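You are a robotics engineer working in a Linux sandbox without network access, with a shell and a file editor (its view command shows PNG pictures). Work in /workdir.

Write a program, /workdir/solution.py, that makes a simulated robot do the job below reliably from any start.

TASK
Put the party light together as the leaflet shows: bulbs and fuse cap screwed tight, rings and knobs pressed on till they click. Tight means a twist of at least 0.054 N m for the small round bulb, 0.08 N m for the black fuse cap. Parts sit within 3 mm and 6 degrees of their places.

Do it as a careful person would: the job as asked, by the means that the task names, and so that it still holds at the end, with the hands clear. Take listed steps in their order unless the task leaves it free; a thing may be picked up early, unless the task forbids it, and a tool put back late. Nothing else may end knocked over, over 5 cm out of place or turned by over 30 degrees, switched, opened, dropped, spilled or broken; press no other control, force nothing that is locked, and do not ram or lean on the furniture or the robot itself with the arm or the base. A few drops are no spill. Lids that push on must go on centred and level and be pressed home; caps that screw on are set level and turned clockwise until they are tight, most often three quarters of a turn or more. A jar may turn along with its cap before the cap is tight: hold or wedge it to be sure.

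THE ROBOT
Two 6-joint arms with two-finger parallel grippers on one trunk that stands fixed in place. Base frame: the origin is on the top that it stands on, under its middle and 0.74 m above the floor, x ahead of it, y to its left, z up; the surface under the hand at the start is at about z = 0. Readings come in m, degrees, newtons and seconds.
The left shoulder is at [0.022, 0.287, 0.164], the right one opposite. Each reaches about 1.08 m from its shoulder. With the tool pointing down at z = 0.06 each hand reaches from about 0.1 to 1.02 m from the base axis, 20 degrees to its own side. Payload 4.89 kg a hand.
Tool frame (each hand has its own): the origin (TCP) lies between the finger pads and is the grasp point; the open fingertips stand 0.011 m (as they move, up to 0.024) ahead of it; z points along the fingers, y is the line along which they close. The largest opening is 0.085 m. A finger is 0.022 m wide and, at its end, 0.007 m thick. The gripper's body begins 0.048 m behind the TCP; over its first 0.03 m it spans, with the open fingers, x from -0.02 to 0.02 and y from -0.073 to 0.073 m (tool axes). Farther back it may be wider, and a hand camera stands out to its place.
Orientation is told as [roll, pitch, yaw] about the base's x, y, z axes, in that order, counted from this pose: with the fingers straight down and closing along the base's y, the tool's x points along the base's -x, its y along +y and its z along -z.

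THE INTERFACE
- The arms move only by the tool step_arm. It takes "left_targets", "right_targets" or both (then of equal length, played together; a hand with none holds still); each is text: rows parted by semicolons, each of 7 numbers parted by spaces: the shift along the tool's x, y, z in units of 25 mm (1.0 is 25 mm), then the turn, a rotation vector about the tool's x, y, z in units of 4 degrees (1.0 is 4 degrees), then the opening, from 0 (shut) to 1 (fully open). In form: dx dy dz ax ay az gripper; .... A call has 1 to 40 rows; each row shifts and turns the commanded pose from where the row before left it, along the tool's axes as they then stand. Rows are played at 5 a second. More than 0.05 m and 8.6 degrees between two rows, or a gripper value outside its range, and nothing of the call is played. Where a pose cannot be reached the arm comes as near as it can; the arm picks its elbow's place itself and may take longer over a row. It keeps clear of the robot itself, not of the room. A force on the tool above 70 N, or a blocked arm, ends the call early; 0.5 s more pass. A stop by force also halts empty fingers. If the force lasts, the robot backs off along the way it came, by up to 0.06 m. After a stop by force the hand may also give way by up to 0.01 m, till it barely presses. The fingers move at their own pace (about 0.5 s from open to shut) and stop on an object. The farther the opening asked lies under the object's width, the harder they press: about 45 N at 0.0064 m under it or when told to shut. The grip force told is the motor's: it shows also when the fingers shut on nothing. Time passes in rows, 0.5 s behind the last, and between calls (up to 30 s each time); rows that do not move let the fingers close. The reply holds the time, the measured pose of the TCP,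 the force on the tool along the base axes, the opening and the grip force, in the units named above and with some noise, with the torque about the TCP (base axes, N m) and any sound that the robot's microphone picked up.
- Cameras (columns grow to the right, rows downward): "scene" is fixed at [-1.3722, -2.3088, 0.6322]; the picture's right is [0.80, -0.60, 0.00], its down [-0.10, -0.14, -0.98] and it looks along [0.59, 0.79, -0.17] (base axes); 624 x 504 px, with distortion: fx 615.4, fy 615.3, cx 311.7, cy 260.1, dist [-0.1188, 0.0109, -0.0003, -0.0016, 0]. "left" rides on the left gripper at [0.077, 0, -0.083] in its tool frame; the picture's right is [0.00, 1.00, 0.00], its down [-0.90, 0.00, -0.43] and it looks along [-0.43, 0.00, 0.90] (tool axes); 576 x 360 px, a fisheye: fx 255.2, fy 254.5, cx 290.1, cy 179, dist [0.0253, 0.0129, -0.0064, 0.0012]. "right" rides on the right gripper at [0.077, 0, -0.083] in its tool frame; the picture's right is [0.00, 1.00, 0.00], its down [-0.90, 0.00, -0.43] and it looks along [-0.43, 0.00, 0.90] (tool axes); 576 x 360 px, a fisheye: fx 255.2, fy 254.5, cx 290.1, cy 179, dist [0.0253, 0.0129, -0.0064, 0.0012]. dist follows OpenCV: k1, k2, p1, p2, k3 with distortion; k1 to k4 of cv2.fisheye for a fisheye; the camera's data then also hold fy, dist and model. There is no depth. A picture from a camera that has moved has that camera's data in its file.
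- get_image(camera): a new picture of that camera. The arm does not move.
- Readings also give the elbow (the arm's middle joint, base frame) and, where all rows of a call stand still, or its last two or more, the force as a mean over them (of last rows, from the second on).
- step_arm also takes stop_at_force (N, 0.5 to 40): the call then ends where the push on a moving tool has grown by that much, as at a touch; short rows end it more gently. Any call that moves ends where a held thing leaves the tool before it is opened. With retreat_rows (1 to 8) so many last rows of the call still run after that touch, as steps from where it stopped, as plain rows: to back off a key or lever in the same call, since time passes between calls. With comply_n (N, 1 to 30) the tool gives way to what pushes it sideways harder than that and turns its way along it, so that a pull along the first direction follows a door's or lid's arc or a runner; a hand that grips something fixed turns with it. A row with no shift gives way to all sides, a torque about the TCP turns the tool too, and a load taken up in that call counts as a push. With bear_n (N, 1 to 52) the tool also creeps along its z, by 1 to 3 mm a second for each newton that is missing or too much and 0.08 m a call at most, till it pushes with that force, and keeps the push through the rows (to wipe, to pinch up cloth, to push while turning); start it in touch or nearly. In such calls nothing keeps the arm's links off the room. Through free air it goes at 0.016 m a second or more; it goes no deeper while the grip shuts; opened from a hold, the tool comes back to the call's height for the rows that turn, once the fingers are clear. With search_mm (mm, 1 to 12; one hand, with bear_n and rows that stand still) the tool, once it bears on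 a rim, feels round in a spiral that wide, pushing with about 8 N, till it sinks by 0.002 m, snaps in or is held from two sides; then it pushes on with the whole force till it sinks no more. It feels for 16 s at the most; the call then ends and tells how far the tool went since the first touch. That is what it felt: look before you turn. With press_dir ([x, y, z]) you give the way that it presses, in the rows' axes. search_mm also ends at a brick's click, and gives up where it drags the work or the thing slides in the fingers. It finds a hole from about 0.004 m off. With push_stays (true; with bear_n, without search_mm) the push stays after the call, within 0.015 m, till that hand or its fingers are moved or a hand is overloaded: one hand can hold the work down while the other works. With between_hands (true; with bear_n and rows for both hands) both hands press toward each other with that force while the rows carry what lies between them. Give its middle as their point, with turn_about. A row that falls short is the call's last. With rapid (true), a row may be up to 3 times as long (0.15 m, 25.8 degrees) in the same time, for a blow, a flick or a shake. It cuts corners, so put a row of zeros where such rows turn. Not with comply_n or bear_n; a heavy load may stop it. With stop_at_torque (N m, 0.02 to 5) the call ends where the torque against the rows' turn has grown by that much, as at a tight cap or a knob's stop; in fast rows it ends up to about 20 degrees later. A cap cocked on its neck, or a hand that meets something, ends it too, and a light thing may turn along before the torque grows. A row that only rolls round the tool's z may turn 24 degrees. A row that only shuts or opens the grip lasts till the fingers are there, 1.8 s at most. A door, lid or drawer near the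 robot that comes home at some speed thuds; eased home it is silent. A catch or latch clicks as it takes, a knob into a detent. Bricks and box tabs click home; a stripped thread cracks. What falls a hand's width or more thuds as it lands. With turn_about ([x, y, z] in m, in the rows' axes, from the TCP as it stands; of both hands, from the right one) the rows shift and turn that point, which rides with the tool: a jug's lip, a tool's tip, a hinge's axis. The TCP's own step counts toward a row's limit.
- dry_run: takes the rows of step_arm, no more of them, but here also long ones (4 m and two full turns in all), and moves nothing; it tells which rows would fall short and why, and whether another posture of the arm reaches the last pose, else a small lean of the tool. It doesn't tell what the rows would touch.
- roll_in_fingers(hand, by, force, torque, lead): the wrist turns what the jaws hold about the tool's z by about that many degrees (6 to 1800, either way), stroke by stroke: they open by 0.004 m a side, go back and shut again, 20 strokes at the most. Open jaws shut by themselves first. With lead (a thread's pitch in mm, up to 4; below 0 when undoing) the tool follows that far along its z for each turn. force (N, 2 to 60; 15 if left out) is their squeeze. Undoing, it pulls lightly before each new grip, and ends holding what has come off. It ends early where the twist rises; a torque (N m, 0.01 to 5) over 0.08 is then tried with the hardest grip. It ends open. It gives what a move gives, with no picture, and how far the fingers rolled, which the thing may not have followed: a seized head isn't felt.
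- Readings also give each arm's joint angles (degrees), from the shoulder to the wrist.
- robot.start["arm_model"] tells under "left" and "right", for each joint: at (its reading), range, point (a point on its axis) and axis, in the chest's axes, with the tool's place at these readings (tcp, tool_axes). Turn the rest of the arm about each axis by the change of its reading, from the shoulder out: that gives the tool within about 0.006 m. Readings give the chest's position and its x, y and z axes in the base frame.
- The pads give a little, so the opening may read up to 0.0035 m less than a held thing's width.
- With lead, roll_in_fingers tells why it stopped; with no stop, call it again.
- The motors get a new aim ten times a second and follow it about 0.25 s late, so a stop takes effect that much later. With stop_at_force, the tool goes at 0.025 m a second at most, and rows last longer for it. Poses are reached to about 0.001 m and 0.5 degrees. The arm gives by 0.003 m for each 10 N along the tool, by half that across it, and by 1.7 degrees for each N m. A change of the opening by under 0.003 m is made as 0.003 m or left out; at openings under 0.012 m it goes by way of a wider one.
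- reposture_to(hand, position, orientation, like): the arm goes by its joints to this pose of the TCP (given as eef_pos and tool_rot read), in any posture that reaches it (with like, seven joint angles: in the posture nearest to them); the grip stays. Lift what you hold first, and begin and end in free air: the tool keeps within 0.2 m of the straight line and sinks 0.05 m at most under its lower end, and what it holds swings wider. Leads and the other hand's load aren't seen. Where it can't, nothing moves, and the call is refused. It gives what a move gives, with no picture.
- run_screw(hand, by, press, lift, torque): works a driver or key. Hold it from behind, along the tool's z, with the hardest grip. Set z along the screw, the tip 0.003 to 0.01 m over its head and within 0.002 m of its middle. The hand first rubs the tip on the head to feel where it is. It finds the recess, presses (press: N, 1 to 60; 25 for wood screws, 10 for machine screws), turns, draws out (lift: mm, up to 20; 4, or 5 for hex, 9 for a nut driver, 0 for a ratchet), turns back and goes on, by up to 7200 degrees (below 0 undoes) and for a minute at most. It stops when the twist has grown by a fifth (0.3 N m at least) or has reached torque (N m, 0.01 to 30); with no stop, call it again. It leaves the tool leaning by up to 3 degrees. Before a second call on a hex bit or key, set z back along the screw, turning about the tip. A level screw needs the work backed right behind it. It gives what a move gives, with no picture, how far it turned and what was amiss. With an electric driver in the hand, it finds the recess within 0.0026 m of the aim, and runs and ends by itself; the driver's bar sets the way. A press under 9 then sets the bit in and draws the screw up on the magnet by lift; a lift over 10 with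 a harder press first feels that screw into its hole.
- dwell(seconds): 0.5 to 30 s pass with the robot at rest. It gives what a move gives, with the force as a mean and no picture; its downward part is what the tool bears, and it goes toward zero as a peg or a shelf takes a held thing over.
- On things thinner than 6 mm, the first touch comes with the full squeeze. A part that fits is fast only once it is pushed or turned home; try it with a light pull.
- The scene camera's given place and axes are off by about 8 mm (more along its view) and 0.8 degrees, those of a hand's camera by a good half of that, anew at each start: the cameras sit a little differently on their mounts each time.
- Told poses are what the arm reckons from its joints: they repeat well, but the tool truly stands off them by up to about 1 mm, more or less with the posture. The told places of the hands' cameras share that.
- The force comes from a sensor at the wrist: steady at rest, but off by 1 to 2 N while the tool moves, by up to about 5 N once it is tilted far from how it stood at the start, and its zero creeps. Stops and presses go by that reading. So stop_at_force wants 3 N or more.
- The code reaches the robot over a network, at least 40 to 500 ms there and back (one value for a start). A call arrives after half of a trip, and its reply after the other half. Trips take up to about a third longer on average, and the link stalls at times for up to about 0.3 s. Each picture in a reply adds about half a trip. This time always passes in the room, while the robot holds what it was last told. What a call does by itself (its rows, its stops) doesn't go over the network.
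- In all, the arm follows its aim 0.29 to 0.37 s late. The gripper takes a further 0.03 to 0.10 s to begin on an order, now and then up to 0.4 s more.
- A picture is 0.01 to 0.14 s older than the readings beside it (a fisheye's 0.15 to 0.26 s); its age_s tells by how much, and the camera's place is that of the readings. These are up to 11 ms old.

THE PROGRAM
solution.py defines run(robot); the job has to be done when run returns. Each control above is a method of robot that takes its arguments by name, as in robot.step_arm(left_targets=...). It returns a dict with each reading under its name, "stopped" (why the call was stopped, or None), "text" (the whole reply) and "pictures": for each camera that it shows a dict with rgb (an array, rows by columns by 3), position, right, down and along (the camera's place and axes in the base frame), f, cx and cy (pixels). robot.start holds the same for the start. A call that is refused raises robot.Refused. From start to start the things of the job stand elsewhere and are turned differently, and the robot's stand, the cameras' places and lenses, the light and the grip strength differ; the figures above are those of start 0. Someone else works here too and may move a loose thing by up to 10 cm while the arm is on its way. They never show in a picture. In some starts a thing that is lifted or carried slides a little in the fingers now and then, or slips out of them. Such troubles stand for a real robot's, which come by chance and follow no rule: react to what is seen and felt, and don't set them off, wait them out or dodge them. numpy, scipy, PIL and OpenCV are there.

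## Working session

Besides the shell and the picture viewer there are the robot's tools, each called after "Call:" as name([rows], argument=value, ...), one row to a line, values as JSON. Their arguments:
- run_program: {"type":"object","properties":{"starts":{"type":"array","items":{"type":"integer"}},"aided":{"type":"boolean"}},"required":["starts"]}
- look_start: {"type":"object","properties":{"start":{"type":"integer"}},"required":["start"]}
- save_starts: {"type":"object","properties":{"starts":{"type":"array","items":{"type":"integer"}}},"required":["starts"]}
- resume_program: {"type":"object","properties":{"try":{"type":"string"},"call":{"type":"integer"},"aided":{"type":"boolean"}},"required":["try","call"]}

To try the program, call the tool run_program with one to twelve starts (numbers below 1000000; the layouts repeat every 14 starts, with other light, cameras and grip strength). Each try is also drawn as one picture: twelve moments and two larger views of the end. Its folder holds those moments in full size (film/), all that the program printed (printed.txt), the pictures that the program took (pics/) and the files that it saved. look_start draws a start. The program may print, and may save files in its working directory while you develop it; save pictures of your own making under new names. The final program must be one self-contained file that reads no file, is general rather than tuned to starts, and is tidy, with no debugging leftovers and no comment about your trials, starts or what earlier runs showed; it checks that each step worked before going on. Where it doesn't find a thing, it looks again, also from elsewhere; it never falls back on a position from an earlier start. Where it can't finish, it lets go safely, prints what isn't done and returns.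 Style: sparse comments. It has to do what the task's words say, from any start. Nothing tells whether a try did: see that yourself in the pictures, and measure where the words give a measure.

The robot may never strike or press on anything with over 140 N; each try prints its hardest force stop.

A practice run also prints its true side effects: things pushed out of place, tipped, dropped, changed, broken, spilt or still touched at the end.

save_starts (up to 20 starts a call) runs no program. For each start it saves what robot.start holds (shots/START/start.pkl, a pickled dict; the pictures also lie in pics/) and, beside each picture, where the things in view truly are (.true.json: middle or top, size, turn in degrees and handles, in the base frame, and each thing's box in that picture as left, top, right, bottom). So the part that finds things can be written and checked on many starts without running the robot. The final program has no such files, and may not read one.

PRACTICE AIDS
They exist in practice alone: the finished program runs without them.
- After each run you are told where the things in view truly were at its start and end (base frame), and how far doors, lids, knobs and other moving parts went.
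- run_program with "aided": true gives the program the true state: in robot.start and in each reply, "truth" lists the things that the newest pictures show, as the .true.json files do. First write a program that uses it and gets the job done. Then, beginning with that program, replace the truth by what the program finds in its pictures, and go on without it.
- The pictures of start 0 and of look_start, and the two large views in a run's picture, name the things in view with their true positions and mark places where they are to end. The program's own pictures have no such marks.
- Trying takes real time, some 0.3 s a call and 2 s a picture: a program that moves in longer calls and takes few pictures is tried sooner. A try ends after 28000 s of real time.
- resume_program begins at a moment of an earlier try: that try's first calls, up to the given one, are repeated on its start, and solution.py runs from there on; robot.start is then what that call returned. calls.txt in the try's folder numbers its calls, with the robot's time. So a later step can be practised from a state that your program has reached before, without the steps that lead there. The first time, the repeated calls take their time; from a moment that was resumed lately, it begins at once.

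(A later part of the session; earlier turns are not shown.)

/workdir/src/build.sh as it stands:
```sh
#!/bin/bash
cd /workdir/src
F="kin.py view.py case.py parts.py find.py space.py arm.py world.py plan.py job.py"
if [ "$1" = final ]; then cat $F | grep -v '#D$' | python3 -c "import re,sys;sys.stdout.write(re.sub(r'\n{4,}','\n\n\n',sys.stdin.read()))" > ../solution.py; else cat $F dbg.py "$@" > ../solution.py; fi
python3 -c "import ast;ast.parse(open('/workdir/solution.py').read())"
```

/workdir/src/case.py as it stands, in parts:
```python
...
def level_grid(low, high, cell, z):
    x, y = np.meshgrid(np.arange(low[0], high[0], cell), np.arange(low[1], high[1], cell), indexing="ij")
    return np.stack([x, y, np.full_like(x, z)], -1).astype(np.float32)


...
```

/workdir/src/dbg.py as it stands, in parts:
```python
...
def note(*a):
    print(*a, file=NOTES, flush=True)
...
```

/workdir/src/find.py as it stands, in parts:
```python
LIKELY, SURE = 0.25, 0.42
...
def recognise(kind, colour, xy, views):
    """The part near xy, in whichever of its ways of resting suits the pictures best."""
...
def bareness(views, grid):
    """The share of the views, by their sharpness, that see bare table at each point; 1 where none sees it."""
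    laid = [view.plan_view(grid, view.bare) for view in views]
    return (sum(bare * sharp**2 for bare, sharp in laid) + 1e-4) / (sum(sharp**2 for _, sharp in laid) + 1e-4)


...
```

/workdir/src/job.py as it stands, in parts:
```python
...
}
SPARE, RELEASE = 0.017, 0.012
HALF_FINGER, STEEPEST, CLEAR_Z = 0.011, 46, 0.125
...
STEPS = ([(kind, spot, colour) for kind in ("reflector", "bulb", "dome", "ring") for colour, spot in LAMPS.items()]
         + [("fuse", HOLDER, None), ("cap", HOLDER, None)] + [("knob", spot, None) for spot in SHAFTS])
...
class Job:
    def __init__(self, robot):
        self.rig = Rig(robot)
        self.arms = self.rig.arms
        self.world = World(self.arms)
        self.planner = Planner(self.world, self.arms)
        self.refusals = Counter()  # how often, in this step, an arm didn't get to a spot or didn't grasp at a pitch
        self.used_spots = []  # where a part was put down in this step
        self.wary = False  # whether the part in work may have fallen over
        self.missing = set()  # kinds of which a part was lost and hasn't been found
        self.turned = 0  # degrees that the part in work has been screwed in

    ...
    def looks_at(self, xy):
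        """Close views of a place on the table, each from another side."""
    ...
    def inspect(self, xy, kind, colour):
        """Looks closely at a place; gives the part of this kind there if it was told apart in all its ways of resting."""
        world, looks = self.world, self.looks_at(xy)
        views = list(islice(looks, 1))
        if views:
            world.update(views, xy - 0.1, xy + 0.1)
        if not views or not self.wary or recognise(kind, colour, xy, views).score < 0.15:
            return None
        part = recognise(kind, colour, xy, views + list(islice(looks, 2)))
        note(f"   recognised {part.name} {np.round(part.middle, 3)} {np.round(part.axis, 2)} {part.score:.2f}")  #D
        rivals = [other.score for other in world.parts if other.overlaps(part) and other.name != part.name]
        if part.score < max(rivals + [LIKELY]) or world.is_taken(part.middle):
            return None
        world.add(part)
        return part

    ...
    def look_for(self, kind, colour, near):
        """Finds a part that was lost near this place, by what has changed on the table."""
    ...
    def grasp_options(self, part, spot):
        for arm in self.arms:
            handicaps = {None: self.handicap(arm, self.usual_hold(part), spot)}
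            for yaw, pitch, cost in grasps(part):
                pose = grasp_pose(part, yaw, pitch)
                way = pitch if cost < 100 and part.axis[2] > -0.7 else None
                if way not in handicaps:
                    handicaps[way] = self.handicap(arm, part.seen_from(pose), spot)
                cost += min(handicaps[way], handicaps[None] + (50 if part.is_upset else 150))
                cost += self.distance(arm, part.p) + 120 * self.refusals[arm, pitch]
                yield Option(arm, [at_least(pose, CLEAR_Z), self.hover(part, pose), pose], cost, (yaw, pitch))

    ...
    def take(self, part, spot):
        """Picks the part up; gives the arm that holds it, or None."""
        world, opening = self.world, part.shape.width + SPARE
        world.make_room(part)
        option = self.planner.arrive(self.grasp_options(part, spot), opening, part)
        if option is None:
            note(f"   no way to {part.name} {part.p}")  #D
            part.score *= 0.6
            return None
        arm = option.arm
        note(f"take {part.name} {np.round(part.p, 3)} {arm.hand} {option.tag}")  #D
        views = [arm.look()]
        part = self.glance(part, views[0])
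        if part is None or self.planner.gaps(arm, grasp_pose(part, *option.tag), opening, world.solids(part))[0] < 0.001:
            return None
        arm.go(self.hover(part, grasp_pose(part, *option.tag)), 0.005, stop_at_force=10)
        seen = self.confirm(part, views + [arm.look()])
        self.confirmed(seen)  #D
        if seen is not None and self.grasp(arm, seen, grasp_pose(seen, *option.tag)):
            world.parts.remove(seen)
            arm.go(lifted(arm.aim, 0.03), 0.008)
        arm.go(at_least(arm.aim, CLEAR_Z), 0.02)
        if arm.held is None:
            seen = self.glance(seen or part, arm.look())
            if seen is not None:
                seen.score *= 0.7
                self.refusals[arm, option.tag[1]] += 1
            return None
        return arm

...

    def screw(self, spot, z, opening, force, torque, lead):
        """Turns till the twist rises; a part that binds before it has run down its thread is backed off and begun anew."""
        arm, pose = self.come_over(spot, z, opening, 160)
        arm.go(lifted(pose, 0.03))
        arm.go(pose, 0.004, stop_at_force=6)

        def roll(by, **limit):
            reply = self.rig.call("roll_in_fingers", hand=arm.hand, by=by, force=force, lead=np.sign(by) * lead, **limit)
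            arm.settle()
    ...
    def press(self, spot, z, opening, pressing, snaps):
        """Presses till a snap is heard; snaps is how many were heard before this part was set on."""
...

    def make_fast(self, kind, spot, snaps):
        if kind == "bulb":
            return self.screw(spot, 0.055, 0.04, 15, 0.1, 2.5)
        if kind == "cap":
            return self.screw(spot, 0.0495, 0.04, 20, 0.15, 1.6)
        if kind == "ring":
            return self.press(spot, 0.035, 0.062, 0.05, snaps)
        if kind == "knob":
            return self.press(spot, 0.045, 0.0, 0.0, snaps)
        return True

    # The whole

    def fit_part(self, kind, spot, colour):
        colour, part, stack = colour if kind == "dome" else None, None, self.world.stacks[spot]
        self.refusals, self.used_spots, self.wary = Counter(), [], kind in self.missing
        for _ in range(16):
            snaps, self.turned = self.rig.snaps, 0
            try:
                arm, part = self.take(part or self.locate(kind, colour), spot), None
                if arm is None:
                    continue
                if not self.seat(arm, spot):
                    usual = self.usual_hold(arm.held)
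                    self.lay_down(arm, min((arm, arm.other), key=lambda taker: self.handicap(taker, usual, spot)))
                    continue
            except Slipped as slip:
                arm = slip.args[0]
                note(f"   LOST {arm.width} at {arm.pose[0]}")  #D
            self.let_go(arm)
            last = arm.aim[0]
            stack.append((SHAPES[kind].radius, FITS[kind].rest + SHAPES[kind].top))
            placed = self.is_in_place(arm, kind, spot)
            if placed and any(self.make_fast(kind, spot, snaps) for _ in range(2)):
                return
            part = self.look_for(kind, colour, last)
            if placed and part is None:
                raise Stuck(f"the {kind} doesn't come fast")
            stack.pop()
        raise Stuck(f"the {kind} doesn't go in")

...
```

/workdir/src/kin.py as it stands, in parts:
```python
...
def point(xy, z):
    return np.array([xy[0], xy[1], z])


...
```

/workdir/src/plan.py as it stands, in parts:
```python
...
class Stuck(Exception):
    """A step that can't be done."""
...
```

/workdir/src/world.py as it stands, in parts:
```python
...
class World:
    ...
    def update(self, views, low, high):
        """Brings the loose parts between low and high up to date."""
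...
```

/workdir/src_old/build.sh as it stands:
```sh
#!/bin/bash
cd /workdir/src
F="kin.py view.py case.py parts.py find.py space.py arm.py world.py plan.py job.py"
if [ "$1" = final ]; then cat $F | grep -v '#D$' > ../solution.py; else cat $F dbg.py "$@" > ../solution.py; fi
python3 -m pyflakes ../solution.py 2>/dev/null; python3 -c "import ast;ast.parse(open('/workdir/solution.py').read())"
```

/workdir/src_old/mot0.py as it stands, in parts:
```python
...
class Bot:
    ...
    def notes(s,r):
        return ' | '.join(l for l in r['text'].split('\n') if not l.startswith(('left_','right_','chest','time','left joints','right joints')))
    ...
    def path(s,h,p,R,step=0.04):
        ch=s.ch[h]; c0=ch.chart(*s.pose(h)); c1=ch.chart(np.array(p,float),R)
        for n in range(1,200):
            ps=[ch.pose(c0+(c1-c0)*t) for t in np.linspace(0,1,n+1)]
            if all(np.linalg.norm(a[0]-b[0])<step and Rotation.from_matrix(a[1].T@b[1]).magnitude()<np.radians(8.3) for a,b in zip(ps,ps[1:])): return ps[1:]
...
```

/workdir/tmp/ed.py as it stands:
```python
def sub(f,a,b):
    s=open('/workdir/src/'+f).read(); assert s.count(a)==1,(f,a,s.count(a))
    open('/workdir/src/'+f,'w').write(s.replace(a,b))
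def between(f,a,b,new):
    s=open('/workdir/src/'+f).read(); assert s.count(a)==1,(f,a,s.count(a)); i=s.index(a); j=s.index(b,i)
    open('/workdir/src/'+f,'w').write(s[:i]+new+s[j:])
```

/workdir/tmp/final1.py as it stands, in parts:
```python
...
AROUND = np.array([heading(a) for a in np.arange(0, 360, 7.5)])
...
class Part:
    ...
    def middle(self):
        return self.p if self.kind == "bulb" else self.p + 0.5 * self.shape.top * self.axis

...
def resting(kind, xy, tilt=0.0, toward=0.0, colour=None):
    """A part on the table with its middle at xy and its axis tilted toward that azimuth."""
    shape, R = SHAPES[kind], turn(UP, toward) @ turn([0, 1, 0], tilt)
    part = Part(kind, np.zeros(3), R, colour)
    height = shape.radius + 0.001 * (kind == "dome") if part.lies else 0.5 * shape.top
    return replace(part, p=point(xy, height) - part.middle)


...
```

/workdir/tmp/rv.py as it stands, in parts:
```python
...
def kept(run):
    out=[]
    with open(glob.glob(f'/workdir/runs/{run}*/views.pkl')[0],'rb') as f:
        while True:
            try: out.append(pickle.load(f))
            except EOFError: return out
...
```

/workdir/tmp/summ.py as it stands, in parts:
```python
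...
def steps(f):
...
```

View /workdir/tmp/m1.png

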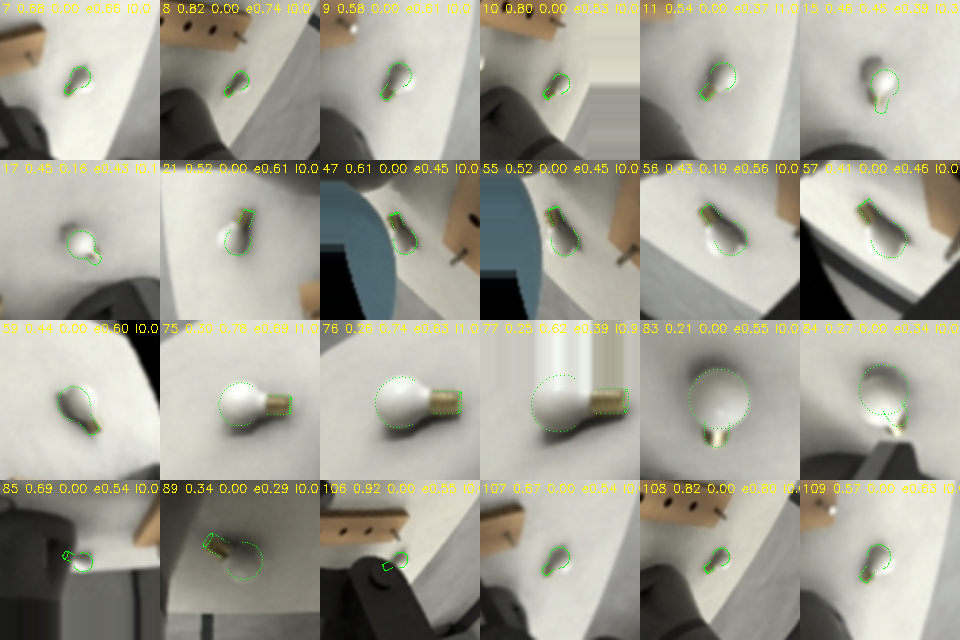

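```bash
cd /workdir/src; PYTHONPATH=../tmp python3 - <<'E'
from ed import *
sub('job.py','''        """Looks closely at a place; gives the part of this kind there if it was told apart in all its ways of resting."""
        world, looks = self.world, self.looks_at(xy)
        views = list(islice(looks, 1))
        if views:
            world.update(views, xy - 0.1, xy + 0.1)
        if not views or not self.wary or recognise(kind, colour, xy, views).score < 0.15:
            return None
        part = recognise(kind, colour, xy, views + list(islice(looks, 2)))
''','''        """Looks closely at a place, from up to three sides; when wary, gives the part of this kind there, however it rests."""
        world, views = self.world, []
        for view in islice(self.looks_at(xy), 3):
            views.append(view)
            world.update([view], xy - 0.1, xy + 0.1)
            known = any(part.score > SURE and np.linalg.norm(part.middle[:2] - xy) < 0.03 for part in world.parts)
            if (known and not self.wary) or bareness([view], point(xy, 0.0) + np.array([0.008, 0.02])[:, None, None] * AROUND).min() > 0.5:
                return None
        if not views or not self.wary:
            return None
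        part = recognise(kind, colour, xy, views)
''')
sub('job.py','''            known = any(part.score > SURE and np.linalg.norm(part.middle[:2] - xy) < 0.03 for part in world.parts)
            if (known and not self.wary) or bareness([view], point(xy, 0.0) + np.array([0.008, 0.02])[:, None, None] * AROUND).min() > 0.5:
''','''            known = any(part.score > SURE and np.linalg.norm(part.middle[:2] - xy) < 0.03 for part in world.parts)
            empty = bareness([view], level_grid(xy - 0.02, xy + 0.02, 0.002, 0.0)).mean() > 0.95
            if empty or (known and not self.wary):
''')
sub('job.py','''120 * self.refusals[arm, pitch]
''','''120 * self.refusals[arm, pitch] + 40 * self.refusals[arm, yaw, pitch]
''')
sub('job.py','''        arm = option.arm
        note(f"take''','''        arm = option.arm
        self.refusals[(arm, *option.tag)] += 1
        note(f"take''')
sub('job.py','''# how often, in this step, an arm didn't get to a spot or didn't grasp at a pitch''','''# how often, in this step, an arm has tried a spot, a pitch or a grasp in vain''')
E
sed -n '/    def take(/,/    def grasp(/p' job.py; cd ../tmp; cat > b4.py <<'E'
from rv import *
import re
K=kept('040_start196')
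t=open('/workdir/runs/040_start196/notes.txt').read()
for a,b,n in re.findall(r'search bulb at \[\s*(\S+)\s+(\S+?)\s*\]\n(?:   dry.*\n)*   pic (\d+)',t)[:17]:
    xy=np.array([a,b],float); v=view(K[int(n)])
    print(np.round(xy,2),n,round(float(bareness([v],level_grid(xy-0.02,xy+0.02,0.002,0.0)).mean()),2),end='; ')
E
python3 b4.py
```

```text
    def take(self, part, spot):
        """Picks the part up; gives the arm that holds it, or None."""
        world, opening = self.world, part.shape.width + SPARE
        world.make_room(part)
        option = self.planner.arrive(self.grasp_options(part, spot), opening, part)
        if option is None:
            note(f"   no way to {part.name} {part.p}")  #D
            part.score *= 0.6
            return None
        arm = option.arm
        self.refusals[(arm, *option.tag)] += 1
        note(f"take {part.name} {np.round(part.p, 3)} {arm.hand} {option.tag}")  #D
        views = [arm.look()]
        part = self.glance(part, views[0])
        if part is None or self.planner.gaps(arm, grasp_pose(part, *option.tag), opening, world.solids(part))[0] < 0.001:
            return None
        arm.go(self.hover(part, grasp_pose(part, *option.tag)), 0.005, stop_at_force=10)
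        seen = self.confirm(part, views + [arm.look()])
        self.confirmed(seen)  #D
        if seen is not None and self.grasp(arm, seen, grasp_pose(seen, *option.tag)):
            world.parts.remove(seen)
            arm.go(lifted(arm.aim, 0.03), 0.008)
        arm.go(at_least(arm.aim, CLEAR_Z), 0.02)
        if arm.held is None:
            seen = self.glance(seen or part, arm.look())
            if seen is not None:
                seen.score *= 0.7
                self.refusals[arm, option.tag[1]] += 1
            return None
        return arm

    def grasp(self, arm, part, pose):
[ 0.16 -0.53] 83 0.35; [ 0.14 -0.66] 84 0.24; [0.08 0.02] 85 0.33; [0.47 0.74] 86 0.29; [0.16 0.39] 87 0.73; [-0.06  0.04] 88 0.14; [ 0.14 -0.36] 89 0.55; [ 0.59 -0.54] 90 0.0; [-0.04 -0.4 ] 91 1.0; [-0.04  0.41] 92 1.0; [0.07 0.63] 93 0.86; [ 0.52 -0.24] 94 0.47; [-0.04  0.2 ] 95 1.0; [0.09 0.51] 96 0.58; [0.14 0.47] 97 0.77; [0.44 0.67] 98 0.95; [0.53 0.62] 99 0.38; 
```

```bash
cd /workdir/src; ./build.sh; tail -1 ../solution.py
```

```text
Job.confirmed, Job.gripped, Job.released = _confirmed, _gripped, _released
```

Call:
run_program(starts=[196,176,198,199,210,213,216,220])

```text
start 196: the program ran to its end; ended at 1814 s after 808 calls; force stops 0; side effects: none; picture: runs/041_start196/film.png
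truly, at the start (base frame, m): party light case middle [0.353, -0.007, 0.039], turned -91.0 degrees; lamp reflector middle [0.296, 0.43, 0.007], turned -86.0 degrees; red lamp dome middle [0.013, 0.198, 0.026], turned -86.0 degrees; lamp reflector middle [0.151, 0.114, 0.007], turned 126.0 degrees; yellow lamp dome middle [0.398, 0.278, 0.026], turned -11.0 degrees; lamp reflector middle [0.222, 0.222, 0.007], turned -121.0 degrees; green lamp dome middle [0.193, 0.348, 0.026], turned -37.0 degrees; lamp reflector middle [0.348, 0.359, 0.007], turned 133.0 degrees; blue lamp dome middle [0.311, 0.266, 0.026], turned 170.0 degrees; cartridge fuse middle [0.228, -0.436, 0.021], turned -90.0 degrees; small round bulb middle [0.218, -0.045, 0.01], turned -107.0 degrees; chrome dome ring middle [0.162, 0.036, 0.007], turned -94.0 degrees; small round bulb middle [0.348, -0.246, 0.01], turned -153.0 degrees; small round bulb middle [0.145, -0.526, 0.01], turned 56.0 degrees; chrome dome ring middle [0.358, -0.503, 0.007], turned -81.0 degrees; small round bulb middle [0.157, -0.326, 0.01], turned 144.0 degrees
truly, at the end (base frame, m): party light case middle [0.353, -0.007, 0.039], turned -91.0 degrees; red lamp dome middle [0.383, 0.124, 0.09], turned -120.0 degrees; yellow lamp dome middle [0.381, 0.036, 0.09], turned 16.0 degrees; green lamp dome middle [0.379, -0.051, 0.09], turned 172.0 degrees; blue lamp dome middle [0.377, -0.139, 0.09], turned 124.0 degrees; cartridge fuse middle [0.304, -0.138, 0.074], turned 90.0 degrees; chrome dome ring middle [0.383, 0.124, 0.065], turned -25.0 degrees; chrome dome ring middle [0.379, -0.052, 0.065], turned -160.0 degrees; chrome dome ring middle [0.381, 0.036, 0.065], turned 10.0 degrees; chrome dome ring middle [0.377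, -0.14, 0.065], turned -146.0 degrees; cream control knob middle [0.308, 0.054, 0.069], turned -82.0 degrees; cream control knob middle [0.31, 0.126, 0.069], turned -106.0 degrees; black fuse cap middle [0.304, -0.138, 0.084], turned -132.0 degrees; insulating tape middle [0.6, -0.54, 0.01], turned -90.0 degrees; wire basket middle [0.6, 0.43, 0.075], turned -86.0 degrees; dish soap middle [0.65, -0.43, 0.113], turned -102.0 degrees
left 0 sim 1814.3 real 2329

start 176: the program ran to its end; ended at 1565 s after 673 calls; force stops 0; side effects: none; picture: runs/041_start176/film.png
truly, at the start (base frame, m): party light case middle [0.288, -0.012, 0.039], turned -92.0 degrees; lamp reflector middle [0.399, 0.306, 0.007], turned -175.0 degrees; red lamp dome middle [0.399, 0.474, 0.026], turned 86.0 degrees; lamp reflector middle [0.266, 0.304, 0.007], turned 178.0 degrees; yellow lamp dome middle [0.019, 0.151, 0.026], turned -148.0 degrees; lamp reflector middle [0.306, 0.224, 0.007], turned -150.0 degrees; green lamp dome middle [0.215, 0.411, 0.026], turned 98.0 degrees; lamp reflector middle [0.155, 0.089, 0.007], turned 123.0 degrees; blue lamp dome middle [0.434, 0.014, 0.026], turned -166.0 degrees; cartridge fuse middle [0.183, -0.446, 0.021], turned -81.0 degrees; small round bulb middle [0.384, -0.432, 0.01], turned -175.0 degrees; chrome dome ring middle [0.307, -0.266, 0.007], turned -91.0 degrees; small round bulb middle [0.272, -0.436, 0.01], turned 51.0 degrees; chrome dome ring middle [0.503, -0.286, 0.007], turned -80.0 degrees; small round bulb middle [0.137, -0.029, 0.01], turned -10.0 degrees; chrome dome ring middle [0.41, -0.26, 0.007], turned -82.0 degrees
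truly, at the end (base frame, m): party light case middle [0.287, -0.012, 0.039], turned -92.0 degrees; red lamp dome middle [0.32, 0.118, 0.09], turned 101.0 degrees; yellow lamp dome middle [0.316, 0.03, 0.09], turned -118.0 degrees; lamp reflector middle [0.312, -0.057, 0.071], turned 134.0 degrees; green lamp dome middle [0.312, -0.056, 0.09], turned -51.0 degrees; lamp reflector middle [0.309, -0.145, 0.071], turned 92.0 degrees; blue lamp dome middle [0.308, -0.146, 0.09], turned -179.0 degrees; chrome dome ring middle [0.309, -0.145, 0.065], turned -75.0 degrees; small round bulb middle [0.312, -0.057, 0.085], turned 22.0 degrees; chrome dome ring middle [0.316, 0.031, 0.065], turned -34.0 degrees; chrome dome ring middle [0.312, -0.057, 0.065], turned -120.0 degrees; small round bulb middle [0.309, -0.145, 0.085], turned 47.0 degrees; chrome dome ring middle [0.319, 0.119, 0.065], turned -103.0 degrees; cream control knob middle [0.246, 0.122, 0.069], turned 104.0 degrees; cream control knob middle [0.244, 0.05, 0.069], turned 54.0 degrees; black fuse cap middle [0.236, -0.142, 0.084], turned 145.0 degrees
left 0 sim 1564.9 real 2004

start 198: the program ran to its end; ended at 1619 s after 726 calls; force stops 0; side effects: none; picture: runs/041_start198/film.png
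truly, at the start (base frame, m): party light case middle [0.301, -0.058, 0.039], turned -89.0 degrees; lamp reflector middle [0.423, 0.404, 0.007], turned 143.0 degrees; red lamp dome middle [0.125, 0.229, 0.026], turned -58.0 degrees; lamp reflector middle [0.226, 0.237, 0.007], turned 55.0 degrees; yellow lamp dome middle [0.415, 0.266, 0.026], turned 65.0 degrees; lamp reflector middle [0.422, -0.01, 0.007], turned -8.0 degrees; green lamp dome middle [0.129, -0.014, 0.026], turned 174.0 degrees; lamp reflector middle [0.11, 0.074, 0.007], turned -20.0 degrees; blue lamp dome middle [0.261, 0.377, 0.026], turned -11.0 degrees; cartridge fuse middle [0.215, -0.478, 0.021], turned -87.0 degrees; small round bulb middle [0.419, -0.316, 0.01], turned 69.0 degrees; chrome dome ring middle [0.132, -0.567, 0.007], turned -52.0 degrees; small round bulb middle [0.352, -0.287, 0.01], turned 146.0 degrees; chrome dome ring middle [0.341, -0.381, 0.007], turned 12.0 degrees; small round bulb middle [0.56, -0.327, 0.01], turned -130.0 degrees; chrome dome ring middle [0.473, -0.556, 0.007], turned -178.0 degrees
truly, at the end (base frame, m): party light case middle [0.301, -0.059, 0.039], turned -89.0 degrees; red lamp dome middle [0.328, 0.073, 0.09], turned -73.0 degrees; yellow lamp dome middle [0.328, -0.015, 0.09], turned 95.0 degrees; lamp reflector middle [0.33, -0.19, 0.071], turned -84.0 degrees; green lamp dome middle [0.329, -0.101, 0.09], turned 114.0 degrees; blue lamp dome middle [0.33, -0.19, 0.09], turned -131.0 degrees; cartridge fuse middle [0.256, -0.191, 0.074], turned 18.0 degrees; chrome dome ring middle [0.329, -0.102, 0.065], turned -34.0 degrees; chrome dome ring middle [0.33, -0.19, 0.065], turned -133.0 degrees; small round bulb middle [0.33, -0.19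, 0.085], turned 18.0 degrees; chrome dome ring middle [0.328, -0.014, 0.065], turned -48.0 degrees; cream control knob middle [0.254, 0.073, 0.069], turned 179.0 degrees; cream control knob middle [0.255, 0.001, 0.069], turned -59.0 degrees; black fuse cap middle [0.257, -0.191, 0.084], turned 11.0 degrees; insulating tape middle [0.6, -0.59, 0.01], turned -90.0 degrees; dish soap middle [0.65, -0.48, 0.113], turned -102.0 degrees
left 0 sim 1619.2 real 2127

start 199: the program ran to its end; ended at 1734 s after 771 calls; force stops 0; side effects: none; picture: runs/041_start199/film.png
truly, at the start (base frame, m): party light case middle [0.328, 0.051, 0.039], turned -90.0 degrees; lamp reflector middle [0.235, 0.463, 0.007], turned -43.0 degrees; red lamp dome middle [0.178, 0.338, 0.026], turned 72.0 degrees; lamp reflector middle [0.144, 0.145, 0.007], turned 175.0 degrees; yellow lamp dome middle [0.35, 0.446, 0.026], turned -107.0 degrees; lamp reflector middle [0.163, 0.528, 0.007], turned -27.0 degrees; green lamp dome middle [0.056, 0.115, 0.026], turned -14.0 degrees; lamp reflector middle [0.291, 0.34, 0.007], turned -75.0 degrees; blue lamp dome middle [0.425, 0.315, 0.026], turned -101.0 degrees; cartridge fuse middle [0.218, -0.403, 0.021], turned -89.0 degrees; small round bulb middle [0.12, -0.065, 0.01], turned 77.0 degrees; chrome dome ring middle [0.446, -0.302, 0.007], turned -125.0 degrees; small round bulb middle [0.211, 0.155, 0.01], turned -37.0 degrees; chrome dome ring middle [0.271, -0.496, 0.007], turned -67.0 degrees; small round bulb middle [0.195, 0.04, 0.01], turned 108.0 degrees; chrome dome ring middle [0.389, -0.199, 0.007], turned -176.0 degrees
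truly, at the end (base frame, m): party light case middle [0.328, 0.052, 0.039], turned -90.0 degrees; red lamp dome middle [0.354, 0.184, 0.09], turned 28.0 degrees; yellow lamp dome middle [0.355, 0.096, 0.09], turned -122.0 degrees; green lamp dome middle [0.356, 0.008, 0.09], turned -44.0 degrees; blue lamp dome middle [0.357, -0.08, 0.09], turned -162.0 degrees; chrome dome ring middle [0.355, 0.008, 0.065], turned 175.0 degrees; chrome dome ring middle [0.354, 0.184, 0.065], turned 38.0 degrees; chrome dome ring middle [0.356, -0.08, 0.065], turned -176.0 degrees; chrome dome ring middle [0.355, 0.096, 0.065], turned -104.0 degrees; cream control knob middle [0.281, 0.183, 0.069], turned -115.0 degrees; cream control knob middle [0.282, 0.111, 0.069], turned 173.0 degrees; black fuse cap middle [0.283, -0.081, 0.084], turned -64.0 degrees; wire basket middle [0.6, 0.48, 0.075], turned -86.0 degrees; insulating tape middle [0.6, -0.49, 0.01], turned -90.0 degrees; dish soap middle [0.65, -0.38, 0.113], turned -102.0 degrees; bulb block middle [0.216, -0.303, 0.008], turned -89.0 degrees
left 0 sim 1734.5 real 2228

start 210: the program ran to its end; ended at 1844 s after 790 calls; force stops 0; side effects: none; picture: runs/041_start210/film.png
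truly, at the start (base frame, m): party light case middle [0.353, -0.007, 0.039], turned -91.0 degrees; lamp reflector middle [0.296, 0.43, 0.007], turned -86.0 degrees; red lamp dome middle [0.013, 0.198, 0.026], turned -86.0 degrees; lamp reflector middle [0.151, 0.114, 0.007], turned 126.0 degrees; yellow lamp dome middle [0.398, 0.278, 0.026], turned -11.0 degrees; lamp reflector middle [0.222, 0.222, 0.007], turned -121.0 degrees; green lamp dome middle [0.193, 0.348, 0.026], turned -37.0 degrees; lamp reflector middle [0.348, 0.359, 0.007], turned 133.0 degrees; blue lamp dome middle [0.311, 0.266, 0.026], turned 170.0 degrees; small round bulb middle [0.218, -0.045, 0.01], turned -107.0 degrees; chrome dome ring middle [0.162, 0.036, 0.007], turned -94.0 degrees; small round bulb middle [0.348, -0.246, 0.01], turned -153.0 degrees; chrome dome ring middle [0.358, -0.503, 0.007], turned -80.0 degrees; chrome dome ring middle [0.119, -0.078, 0.007], turned -45.0 degrees; cream control knob middle [0.392, -0.339, 0.009], turned -142.0 degrees; cream control knob middle [0.402, -0.262, 0.009], turned -95.0 degrees
truly, at the end (base frame, m): party light case middle [0.354, -0.006, 0.039], turned -91.0 degrees; red lamp dome middle [0.385, 0.124, 0.09], turned -120.0 degrees; yellow lamp dome middle [0.383, 0.037, 0.09], turned 18.0 degrees; green lamp dome middle [0.38, -0.051, 0.09], turned 157.0 degrees; blue lamp dome middle [0.378, -0.139, 0.09], turned 120.0 degrees; cartridge fuse middle [0.305, -0.137, 0.074], turned 90.0 degrees; chrome dome ring middle [0.38, -0.051, 0.065], turned -109.0 degrees; chrome dome ring middle [0.382, 0.037, 0.065], turned -120.0 degrees; chrome dome ring middle [0.385, 0.125, 0.065], turned 8.0 degrees; chrome dome ring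 middle [0.378, -0.139, 0.065], turned -90.0 degrees; cream control knob middle [0.312, 0.127, 0.069], turned -176.0 degrees; cream control knob middle [0.31, 0.055, 0.069], turned -34.0 degrees; black fuse cap middle [0.305, -0.137, 0.084], turned -118.0 degrees; insulating tape middle [0.6, -0.54, 0.01], turned -90.0 degrees; wire basket middle [0.6, 0.43, 0.075], turned -86.0 degrees; dish soap middle [0.65, -0.43, 0.113], turned -102.0 degrees
left 0 sim 1843.6 real 2293

start 213: the program ran to its end; ended at 1912 s after 731 calls; force stops 0; side effects: none; picture: runs/041_start213/film.png
truly, at the start (base frame, m): party light case middle [0.328, 0.051, 0.039], turned -90.0 degrees; lamp reflector middle [0.235, 0.463, 0.007], turned -43.0 degrees; red lamp dome middle [0.178, 0.338, 0.026], turned 72.0 degrees; lamp reflector middle [0.144, 0.145, 0.007], turned 175.0 degrees; yellow lamp dome middle [0.35, 0.446, 0.026], turned -107.0 degrees; lamp reflector middle [0.163, 0.528, 0.007], turned -27.0 degrees; green lamp dome middle [0.056, 0.115, 0.026], turned -14.0 degrees; lamp reflector middle [0.291, 0.34, 0.007], turned -75.0 degrees; blue lamp dome middle [0.425, 0.315, 0.026], turned -101.0 degrees; cartridge fuse middle [0.218, -0.403, 0.021], turned -89.0 degrees; small round bulb middle [0.12, -0.065, 0.01], turned 77.0 degrees; chrome dome ring middle [0.446, -0.302, 0.007], turned -125.0 degrees; small round bulb middle [0.211, 0.155, 0.01], turned -37.0 degrees; chrome dome ring middle [0.271, -0.496, 0.007], turned -67.0 degrees; small round bulb middle [0.195, 0.04, 0.01], turned 108.0 degrees; chrome dome ring middle [0.389, -0.199, 0.007], turned -176.0 degrees
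truly, at the end (base frame, m): party light case middle [0.328, 0.051, 0.039], turned -90.0 degrees; red lamp dome middle [0.354, 0.183, 0.09], turned 28.0 degrees; yellow lamp dome middle [0.355, 0.095, 0.09], turned -107.0 degrees; green lamp dome middle [0.356, 0.008, 0.09], turned -43.0 degrees; blue lamp dome middle [0.356, -0.08, 0.09], turned -161.0 degrees; chrome dome ring middle [0.355, 0.008, 0.065], turned 177.0 degrees; chrome dome ring middle [0.354, 0.096, 0.065], turned 23.0 degrees; chrome dome ring middle [0.354, 0.183, 0.065], turned -161.0 degrees; chrome dome ring middle [0.356, -0.08, 0.065], turned -43.0 degrees; cream control knob middle [0.281, 0.183, 0.069], turned -114.0 degrees; cream control knob middle [0.281, 0.111, 0.069], turned 175.0 degrees; black fuse cap middle [0.283, -0.081, 0.084], turned -64.0 degrees; wire basket middle [0.6, 0.48, 0.075], turned -86.0 degrees
left 0 sim 1912.3 real 2377

start 216: the program ran to its end; ended at 1852 s after 894 calls; force stops 0; side effects: none; picture: runs/041_start216/film.png
truly, at the start (base frame, m): party light case middle [0.305, 0.14, 0.039], turned -90.0 degrees; lamp reflector middle [0.18, 0.184, 0.007], turned -155.0 degrees; red lamp dome middle [0.357, 0.407, 0.026], turned -106.0 degrees; lamp reflector middle [0.068, 0.305, 0.007], turned -91.0 degrees; yellow lamp dome middle [0.425, 0.506, 0.026], turned 27.0 degrees; lamp reflector middle [0.177, 0.109, 0.007], turned -65.0 degrees; green lamp dome middle [0.185, 0.508, 0.026], turned 95.0 degrees; lamp reflector middle [0.177, 0.423, 0.007], turned -144.0 degrees; blue lamp dome middle [0.326, 0.582, 0.026], turned 12.0 degrees; cartridge fuse middle [0.244, -0.279, 0.021], turned -104.0 degrees;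 small round bulb middle [0.178, 0.033, 0.01], turned -45.0 degrees; chrome dome ring middle [0.447, 0.082, 0.007], turned 114.0 degrees; small round bulb middle [0.374, -0.155, 0.01], turned -108.0 degrees; chrome dome ring middle [0.383, -0.225, 0.007], turned -79.0 degrees; small round bulb middle [0.473, -0.207, 0.01], turned 135.0 degrees; chrome dome ring middle [0.444, -0.123, 0.007], turned 15.0 degrees
truly, at the end (base frame, m): party light case middle [0.305, 0.139, 0.039], turned -90.0 degrees; red lamp dome middle [0.333, 0.27, 0.09], turned -46.0 degrees; yellow lamp dome middle [0.333, 0.182, 0.09], turned 12.0 degrees; green lamp dome middle [0.331, 0.094, 0.09], turned 5.0 degrees; blue lamp dome middle [0.331, 0.007, 0.09], turned -92.0 degrees; chrome dome ring middle [0.332, 0.182, 0.065], turned -157.0 degrees; chrome dome ring middle [0.332, 0.27, 0.065], turned -30.0 degrees; chrome dome ring middle [0.331, 0.006, 0.065], turned -60.0 degrees; chrome dome ring middle [0.331, 0.094, 0.065], turned -68.0 degrees; cream control knob middle [0.259, 0.271, 0.069], turned 35.0 degrees; cream control knob middle [0.259, 0.199, 0.069], turned -96.0 degrees; black fuse cap middle [0.258, 0.007, 0.084], turned -11.0 degrees; insulating tape middle [0.6, -0.39, 0.01], turned -90.0 degrees
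left 0 sim 1851.6 real 2273

start 220: the program ran to its end; ended at 1740 s after 739 calls; force stops 0; side effects: none; picture: runs/041_start220/film.png
truly, at the start (base frame, m): party light case middle [0.316, 0.11, 0.039], turned -91.0 degrees; lamp reflector middle [0.072, 0.207, 0.007], turned -97.0 degrees; red lamp dome middle [0.23, 0.464, 0.026], turned 47.0 degrees; lamp reflector middle [0.219, 0.363, 0.007], turned -112.0 degrees; lamp reflector middle [0.337, 0.363, 0.007], turned 70.0 degrees; green lamp dome middle [0.411, 0.504, 0.026], turned 60.0 degrees; lamp reflector middle [0.239, 0.537, 0.007], turned 86.0 degrees; blue lamp dome middle [0.461, 0.118, 0.026], turned -40.0 degrees; small round bulb middle [0.289, -0.27, 0.01], turned 80.0 degrees; chrome dome ring middle [0.146, 0.12, 0.007], turned -91.0 degrees; small round bulb middle [0.315, -0.362, 0.01], turned 43.0 degrees; chrome dome ring middle [0.52, -0.177, 0.007], turned 11.0 degrees; chrome dome ring middle [0.308, -0.146, 0.007], turned 100.0 degrees; small round bulb middle [0.115, -0.038, 0.01], turned 110.0 degrees; chrome dome ring middle [0.428, -0.142, 0.007], turned 132.0 degrees; cream control knob middle [0.383, -0.372, 0.009], turned 169.0 degrees
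truly, at the end (base frame, m): party light case middle [0.316, 0.11, 0.039], turned -91.0 degrees; red lamp dome middle [0.347, 0.24, 0.09], turned 77.0 degrees; yellow lamp dome middle [0.345, 0.153, 0.09], turned 64.0 degrees; green lamp dome middle [0.343, 0.066, 0.09], turned 0.0 degrees; blue lamp dome middle [0.341, -0.022, 0.09], turned -55.0 degrees; cartridge fuse middle [0.267, -0.021, 0.074], turned 15.0 degrees; chrome dome ring middle [0.344, 0.153, 0.065], turned -1.0 degrees; chrome dome ring middle [0.347, 0.241, 0.065], turned 56.0 degrees; chrome dome ring middle [0.342, 0.065, 0.065], turned 9.0 degrees; chrome dome ring middle [0.34, -0.023, 0.065], turned 146.0 degrees; cream control knob middle [0.274, 0.243, 0.069], turned 155.0 degrees; cream control knob middle [0.272, 0.171, 0.069], turned -153.0 degrees; black fuse cap middle [0.267, -0.021, 0.084], turned 65.0 degrees
left 0 sim 1739.8 real 2218
```

```bash
cd /workdir; python3 - <<'E'
import sys,glob,re,collections,numpy as np
sys.path.insert(0,'tmp')
from summ import steps
first=collections.defaultdict(list); second=collections.defaultdict(list); conf=collections.defaultdict(list); case=[]; rolls=collections.defaultdict(list); push=collections.Counter()
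for p in ('031','032','038','041'):
  for f in sorted(glob.glob(f'runs/{p}*/notes.txt')):
    for st in steps(f):
        kind=st[0].split()[1]; t='\n'.join(st)
        s=[float(x) for x in re.findall(r'seen \[.*\] (\S+)',t)]
        if s: first[kind].append(s[0])
        if len(s)>1: second[kind].append((f[5:17],s))
        case+=[float(x) for x in re.findall(r'case \[.*\] (\S+)',t)]
        r=[float(x) for x in re.findall(r'rolled (\S+)',t)]
        if r: rolls[kind].append(sum(r))
        m=re.findall(r'press (\d+) True',t)
        if m: push[kind,m[0]]+=1
for k in first: print(k,len(first[k]),np.round(np.percentile(first[k],[0,2,10,50]),2),second[k])
print('case',len(case),np.round(np.percentile(case,[0,0.2,1,5,50]),2))
print({k:(min(v),max(v)) for k,v in rolls.items()},dict(push))
E
python3 tmp/summ.py 041 '' 420 | grep -v "^== bulb.*lay down.*rolled" | cut -c1-330
```

```text
reflector 164 [0.46 0.51 0.55 0.64] []
bulb 164 [0.   0.29 0.53 0.64] [('031_start147', [0.02, 0.62]), ('031_start160', [0.23, 0.67]), ('032_start167', [0.45, 0.65]), ('032_start173', [0.17, 0.63]), ('038_start175', [0.0, 0.64])]
dome 164 [0.52 0.57 0.61 0.72] []
ring 164 [0.4  0.41 0.44 0.51] []
fuse 40 [0.43 0.45 0.52 0.57] []
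cap 40 [0.24 0.25 0.35 0.46] [('032_start164', [0.24, 0.32]), ('038_start179', [0.28, 0.31]), ('041_start220', [0.25, 0.51])]
knob 79 [0.58 0.64 0.69 0.79] []
case 2123 [0.1  0.47 0.62 0.79 0.95]
{'bulb': (1025.0, 1153.0), 'cap': (1023.0, 1090.0)} {('ring', '30'): 160, ('knob', '42'): 22, ('knob', '30'): 57, ('ring', '42'): 4}
# 041_start176
== cap None t=1325.0 call 464 take cap [0.441 -0.162 0.] right (45, 0) seat (45,) down 1.2 seen [-0.1 0.2] 0.32 rolled 1060.0 None z 43.3 rolled 8.0 T z 43.5
# 041_start196
== reflector red t=119.0 call 56 take reflector [0.222 0.222 0.] right (-165, 0) SWUNG 0 [0. 1. 4.] lay down at [0.15 0.228 0.023] axis [0. -0. 1.] tool [0. -0. -1.] recognised reflector [0.152 0.23 0.007] [0. 0. 1.] 0.52 take reflector [0.152 0.23 0.] right (75, 0) seat (60,) down -0.1 seen [-0.6 0.4] 0.68
== bulb blue t=793.5 call 259 S take bulb [0.152 -0.531 0.012] right (0, 40) seat (-45,) down 3.5 felt -0.2 seen [-1.6 1.4] 0.68 rolled 1060.0 None z 47.3 rolled 9.0 T z 47.5
== ring green t=1277.9 call 436 take ring [0.042 -0.301 0.] right (105, 40) SWUNG 50 [-1. 0. -3.] lay down at [0.175 0.002 0.05] axis [0.5 -0.86 -0.] tool [0. -0. -1.] recognised ring [0.164 0.007 0.03] [0.5 -0.86 0.] 0.62 take ring [0.161 0.012 0.03] left (0, 58) seat (-60,) down 5.5 felt 1.1 seen [-0.9 0.2] 0.55 touch z 35.8 p
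== knob None t=1747.9 call 600 take knob [0.391 -0.339 0.] right (-90, 0) seat (-30,) down 8.8 felt 8.9 felt -0.1 seen [-0.5 -0.3] 0.75 touch z 45.1 press 30 True z 43.7
# 041_start198
== reflector red t=117.2 call 56 take reflector [0.225 0.236 0.] right (-150, 0) glance [] take reflector [0.255 0.295 0.] right (-135, 0) seat (75,) down 11.7 felt 0.1 seen [-1.9 0.5] 0.60
# 041_start199
== reflector green t=208.2 call 94 take reflector [0.291 0.34 0.] left (0, 12) SWUNG 5 [1. -1. 5.] lay down at [0.328 -0.287 0.034] axis [-0.06 0.11 0.99] tool [0. 0. -1.] recognised reflector [0.33 -0.291 0.007] [0. 0. 1.] 0.53 take reflector [0.33 -0.291 0.] right (-135, 0) seat (-45,) down 11.2 felt -0.1 seen [-1. -0.] 0.78
# 041_start210
== ring red t=1109.2 call 355 take ring [0.358 -0.503 0.] right (-45, 0) seat (45,) down 3.4 seen [-1. -0.] 0.53 touch z 35.3 press 30 False z 32.2 press 42 False z 32.0 press 52 False z 31.7 touch z 35.6 press 30 False z 34.8 press 42 True z 34.1
== ring yellow t=1207.1 call 397 take ring [0.043 -0.302 0.] right (105, 40) SWUNG 55 [-1. -0. 0.] lay down at [0.154 0.212 0.048] axis [0.86 0.51 -0.] tool [0.08 0.04 -1.] recognised ring [0.149 0.212 0.03] [0.87 0.5 0.] 0.68 take ring [0.143 0.209 0.03] right (0, 52) seat (0,) down 32.6 felt 0.1 seen [-0.7 0.] 0.54 touch z 35.
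# 041_start213
== reflector blue t=289.0 call 113 take reflector [0.235 0.462 0.] left (15, 25) glance [] take reflector [0.292 0.449 0.] left (0, 12) seat (-75,) down 11.3 felt 0.3 seen [-2. 0.1] 0.76
# 041_start216
== reflector blue t=243.1 call 115 take reflector [0.178 0.424 0.] right (-15, 33) SWUNG 40 [1. -1. 4.] lay down at [0.161 -0.11 0.035] axis [-1. 0. 0.] tool [0.29 -0. -0.96] recognised reflector [0.172 -0.11 0.019] [-1. 0.03 0.] 0.51 take reflector [0.179 -0.11 0.019] right (0, 58) seat (-45,) down 1.5 seen [0.2 -0.1] 0.62
== bulb red t=364.6 call 157 take bulb [0.153 -0.317 0.012] left (180, 40) take bulb [0.367 -0.154 0.012] right (0, 33) seat (75,) down 1.1 seen [-0.5 0.5] 0.48 rolled 1070.0 None z 48.4 rolled 1.0 T z 48.4
# 041_start220
== cap None t=1438.9 call 477 take cap [0.31 -0.422 0.] right (-30, 12) seat (45,) down 1.0 seen [0.1 -0.] 0.25 seen [0.2 0.1] 0.51 rolled 1050.0 None z 45.3 rolled 39.0 T z 44.4
```

```bash
cd /workdir/src; PYTHONPATH=../tmp python3 - <<'E'
from ed import *
between('job.py','''    def make_fast(self''','''    # The whole''','''    def make_fast(self, kind, spot, snaps):
        if kind in SCREWED:
            return any(self.screw(spot, *SCREWED[kind]) for _ in range(2))
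        if kind in PRESSED:
            return any(self.press(spot, *PRESSED[kind], snaps) for _ in range(2))
        return True

''')
sub('job.py','''SPARE, RELEASE =''','''# Height of the hand, squeeze, twist, thread's pitch in mm.
SCREWED = {"bulb": (0.055, 15, 0.1, 2.5), "cap": (0.0495, 20, 0.15, 1.6)}
# Height of the hand, opening to come down with, opening to press with.
PRESSED = {"ring": (0.035, 0.062, 0.05), "knob": (0.045, 0.0, 0.0)}
SPARE, RELEASE =''')
sub('job.py','''def screw(self, spot, z, opening, force, torque, lead):''','''def screw(self, spot, z, force, torque, lead, opening=0.04):''')
sub('job.py','''            snaps, self.turned = self.rig.snaps, 0
''','''            snaps, self.turned, slipped = self.rig.snaps, 0, False
''')
sub('job.py','''                arm = slip.args[0]
''','''                arm, slipped = slip.args[0], True
''')
sub('job.py','''            if placed and any(self.make_fast(kind, spot, snaps) for _ in range(2)):
                return
            part = self.look_for(kind, colour, last)
            if placed and part is None:
                raise Stuck(f"the {kind} doesn't come fast")
''','''            if placed and self.make_fast(kind, spot, snaps):
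                return
            part = self.look_for(kind, colour, last)
            if part is None and (placed or not slipped):
                if kind in SCREWED | PRESSED and self.make_fast(kind, spot, snaps):
                    return
                raise Stuck(f"the {kind} isn't home and is nowhere else to be seen")
''')
E
sed -n '/    def make_fast/,/    def clear_away/p' job.py; cat > x7.py <<'E'

STEPS[:] = [s for s in STEPS if s[0] in ('reflector', 'bulb', 'dome', 'ring') and s[2] == 'green' or s[0] in ('fuse', 'cap')]
_iip = Job.is_in_place
Job.is_in_place = lambda self, arm, kind, spot: _iip(self, arm, kind, spot) and kind not in ('cap', 'ring', 'bulb')
E
./build.sh x7.py
```

```text
    def make_fast(self, kind, spot, snaps):
        if kind in SCREWED:
            return any(self.screw(spot, *SCREWED[kind]) for _ in range(2))
        if kind in PRESSED:
            return any(self.press(spot, *PRESSED[kind], snaps) for _ in range(2))
        return True

    # The whole

    def fit_part(self, kind, spot, colour):
        colour, part, stack = colour if kind == "dome" else None, None, self.world.stacks[spot]
        self.refusals, self.used_spots, self.wary = Counter(), [], kind in self.missing
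        for _ in range(16):
            snaps, self.turned, slipped = self.rig.snaps, 0, False
            try:
                arm, part = self.take(part or self.locate(kind, colour), spot), None
                if arm is None:
                    continue
                if not self.seat(arm, spot):
                    usual = self.usual_hold(arm.held)
                    self.lay_down(arm, min((arm, arm.other), key=lambda taker: self.handicap(taker, usual, spot)))
                    continue
            except Slipped as slip:
                arm, slipped = slip.args[0], True
                note(f"   LOST {arm.width} at {arm.pose[0]}")  #D
            self.let_go(arm)
            last = arm.aim[0]
            stack.append((SHAPES[kind].radius, FITS[kind].rest + SHAPES[kind].top))
            placed = self.is_in_place(arm, kind, spot)
            if placed and self.make_fast(kind, spot, snaps):
                return
            part = self.look_for(kind, colour, last)
            if part is None and (placed or not slipped):
                if kind in SCREWED | PRESSED and self.make_fast(kind, spot, snaps):
                    return
                raise Stuck(f"the {kind} isn't home and is nowhere else to be seen")
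            stack.pop()
        raise Stuck(f"the {kind} doesn't go in")

    def clear_away(self):
```

Call:
run_program(starts=[187], aided=true)

```text
start 187: the program ran to its end; ended at 1012 s after 431 calls; force stops 0; side effects: none; picture: runs/042_start187/film.png
truly, at the start (base frame, m): party light case middle [0.28, 0.13, 0.039], turned -90.0 degrees; lamp reflector middle [0.437, 0.265, 0.007], turned -152.0 degrees; red lamp dome middle [0.198, 0.539, 0.026], turned -125.0 degrees; lamp reflector middle [0.147, 0.317, 0.007], turned -18.0 degrees; yellow lamp dome middle [0.339, 0.424, 0.026], turned -147.0 degrees; lamp reflector middle [0.304, 0.557, 0.007], turned 101.0 degrees; green lamp dome middle [0.415, 0.666, 0.026], turned -145.0 degrees; lamp reflector middle [0.245, 0.66, 0.007], turned 172.0 degrees; blue lamp dome middle [0.426, 0.439, 0.026], turned 172.0 degrees; cartridge fuse middle [0.228, -0.329, 0.021], turned -94.0 degrees; small round bulb middle [0.356, -0.336, 0.01], turned -93.0 degrees; chrome dome ring middle [0.121, -0.098, 0.007], turned 103.0 degrees; small round bulb middle [0.086, -0.007, 0.01], turned 113.0 degrees; chrome dome ring middle [0.347, -0.133, 0.007], turned -102.0 degrees; small round bulb middle [0.432, -0.309, 0.01], turned -114.0 degrees; chrome dome ring middle [0.095, 0.079, 0.007], turned -169.0 degrees
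truly, at the end (base frame, m): party light case middle [0.28, 0.13, 0.039], turned -90.0 degrees; red lamp dome middle [0.198, 0.539, 0.026], turned -125.0 degrees; lamp reflector middle [0.147, 0.317, 0.007], turned -18.0 degrees; yellow lamp dome middle [0.339, 0.424, 0.026], turned -147.0 degrees; lamp reflector middle [0.304, 0.557, 0.007], turned 101.0 degrees; green lamp dome middle [0.307, 0.086, 0.09], turned 124.0 degrees; lamp reflector middle [0.245, 0.66, 0.007], turned 172.0 degrees; blue lamp dome middle [0.426, 0.439, 0.026], turned 172.0 degrees; small round bulb middle [0.356, -0.336, 0.01], turned -93.0 degrees; chrome dome ring middle [0.121, -0.098, 0.007], turned 103.0 degrees; small round bulb middle [0.086, -0.007, 0.01], turned 113.0 degrees; chrome dome ring middle [0.347, -0.133, 0.007], turned -102.0 degrees; small round bulb middle [0.432, -0.309, 0.01], turned -114.0 degrees; chrome dome ring middle [0.306, 0.086, 0.065], turned -138.0 degrees; chrome dome ring middle [0.468, -0.151, 0.007], turned 152.0 degrees; cream control knob middle [0.442, -0.021, 0.009], turned -91.0 degrees
left 0 sim 1011.6 real 932
```

```bash
cd /workdir/src; ./build.sh final; cd ..; cp solution.py tmp/final2.py; python3 - <<'E'
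import ast,re,builtins,collections
src=open('solution.py').read(); t=ast.parse(src)
names=collections.Counter(n.id for n in ast.walk(t) if isinstance(n,ast.Name) and isinstance(n.ctx,ast.Load))
attrs=collections.Counter(n.attr for n in ast.walk(t) if isinstance(n,ast.Attribute) and isinstance(n.ctx,ast.Load))
stored={n.id for n in ast.walk(t) if isinstance(n,ast.Name) and isinstance(n.ctx,ast.Store)}
defs={n.name for n in ast.walk(t) if isinstance(n,(ast.FunctionDef,ast.ClassDef))}
args={a.arg for n in ast.walk(t) if isinstance(n,ast.arguments) for a in n.args+n.kwonlyargs+[x for x in (n.vararg,n.kwarg) if x]}
imps={(a.asname or a.name) for n in ast.walk(t) if isinstance(n,(ast.Import,ast.ImportFrom)) for a in n.names}
exc={n.name for n in ast.walk(t) if isinstance(n,ast.ExceptHandler)}
print('undefined',[n for n in names if n not in stored|defs|args|imps|exc and not hasattr(builtins,n)],'unused',[d for d in defs|imps if not names[d] and not attrs[d]])
print(len(src.splitlines()), max(map(len,src.splitlines())), '\n\n\n\n' in src,[l for l in src.splitlines() if re.search(r'note\(|#D|open\(|pickle|truth',l)])
E
```

```text
undefined [] unused ['run', '__init__']
1863 128 False []
```

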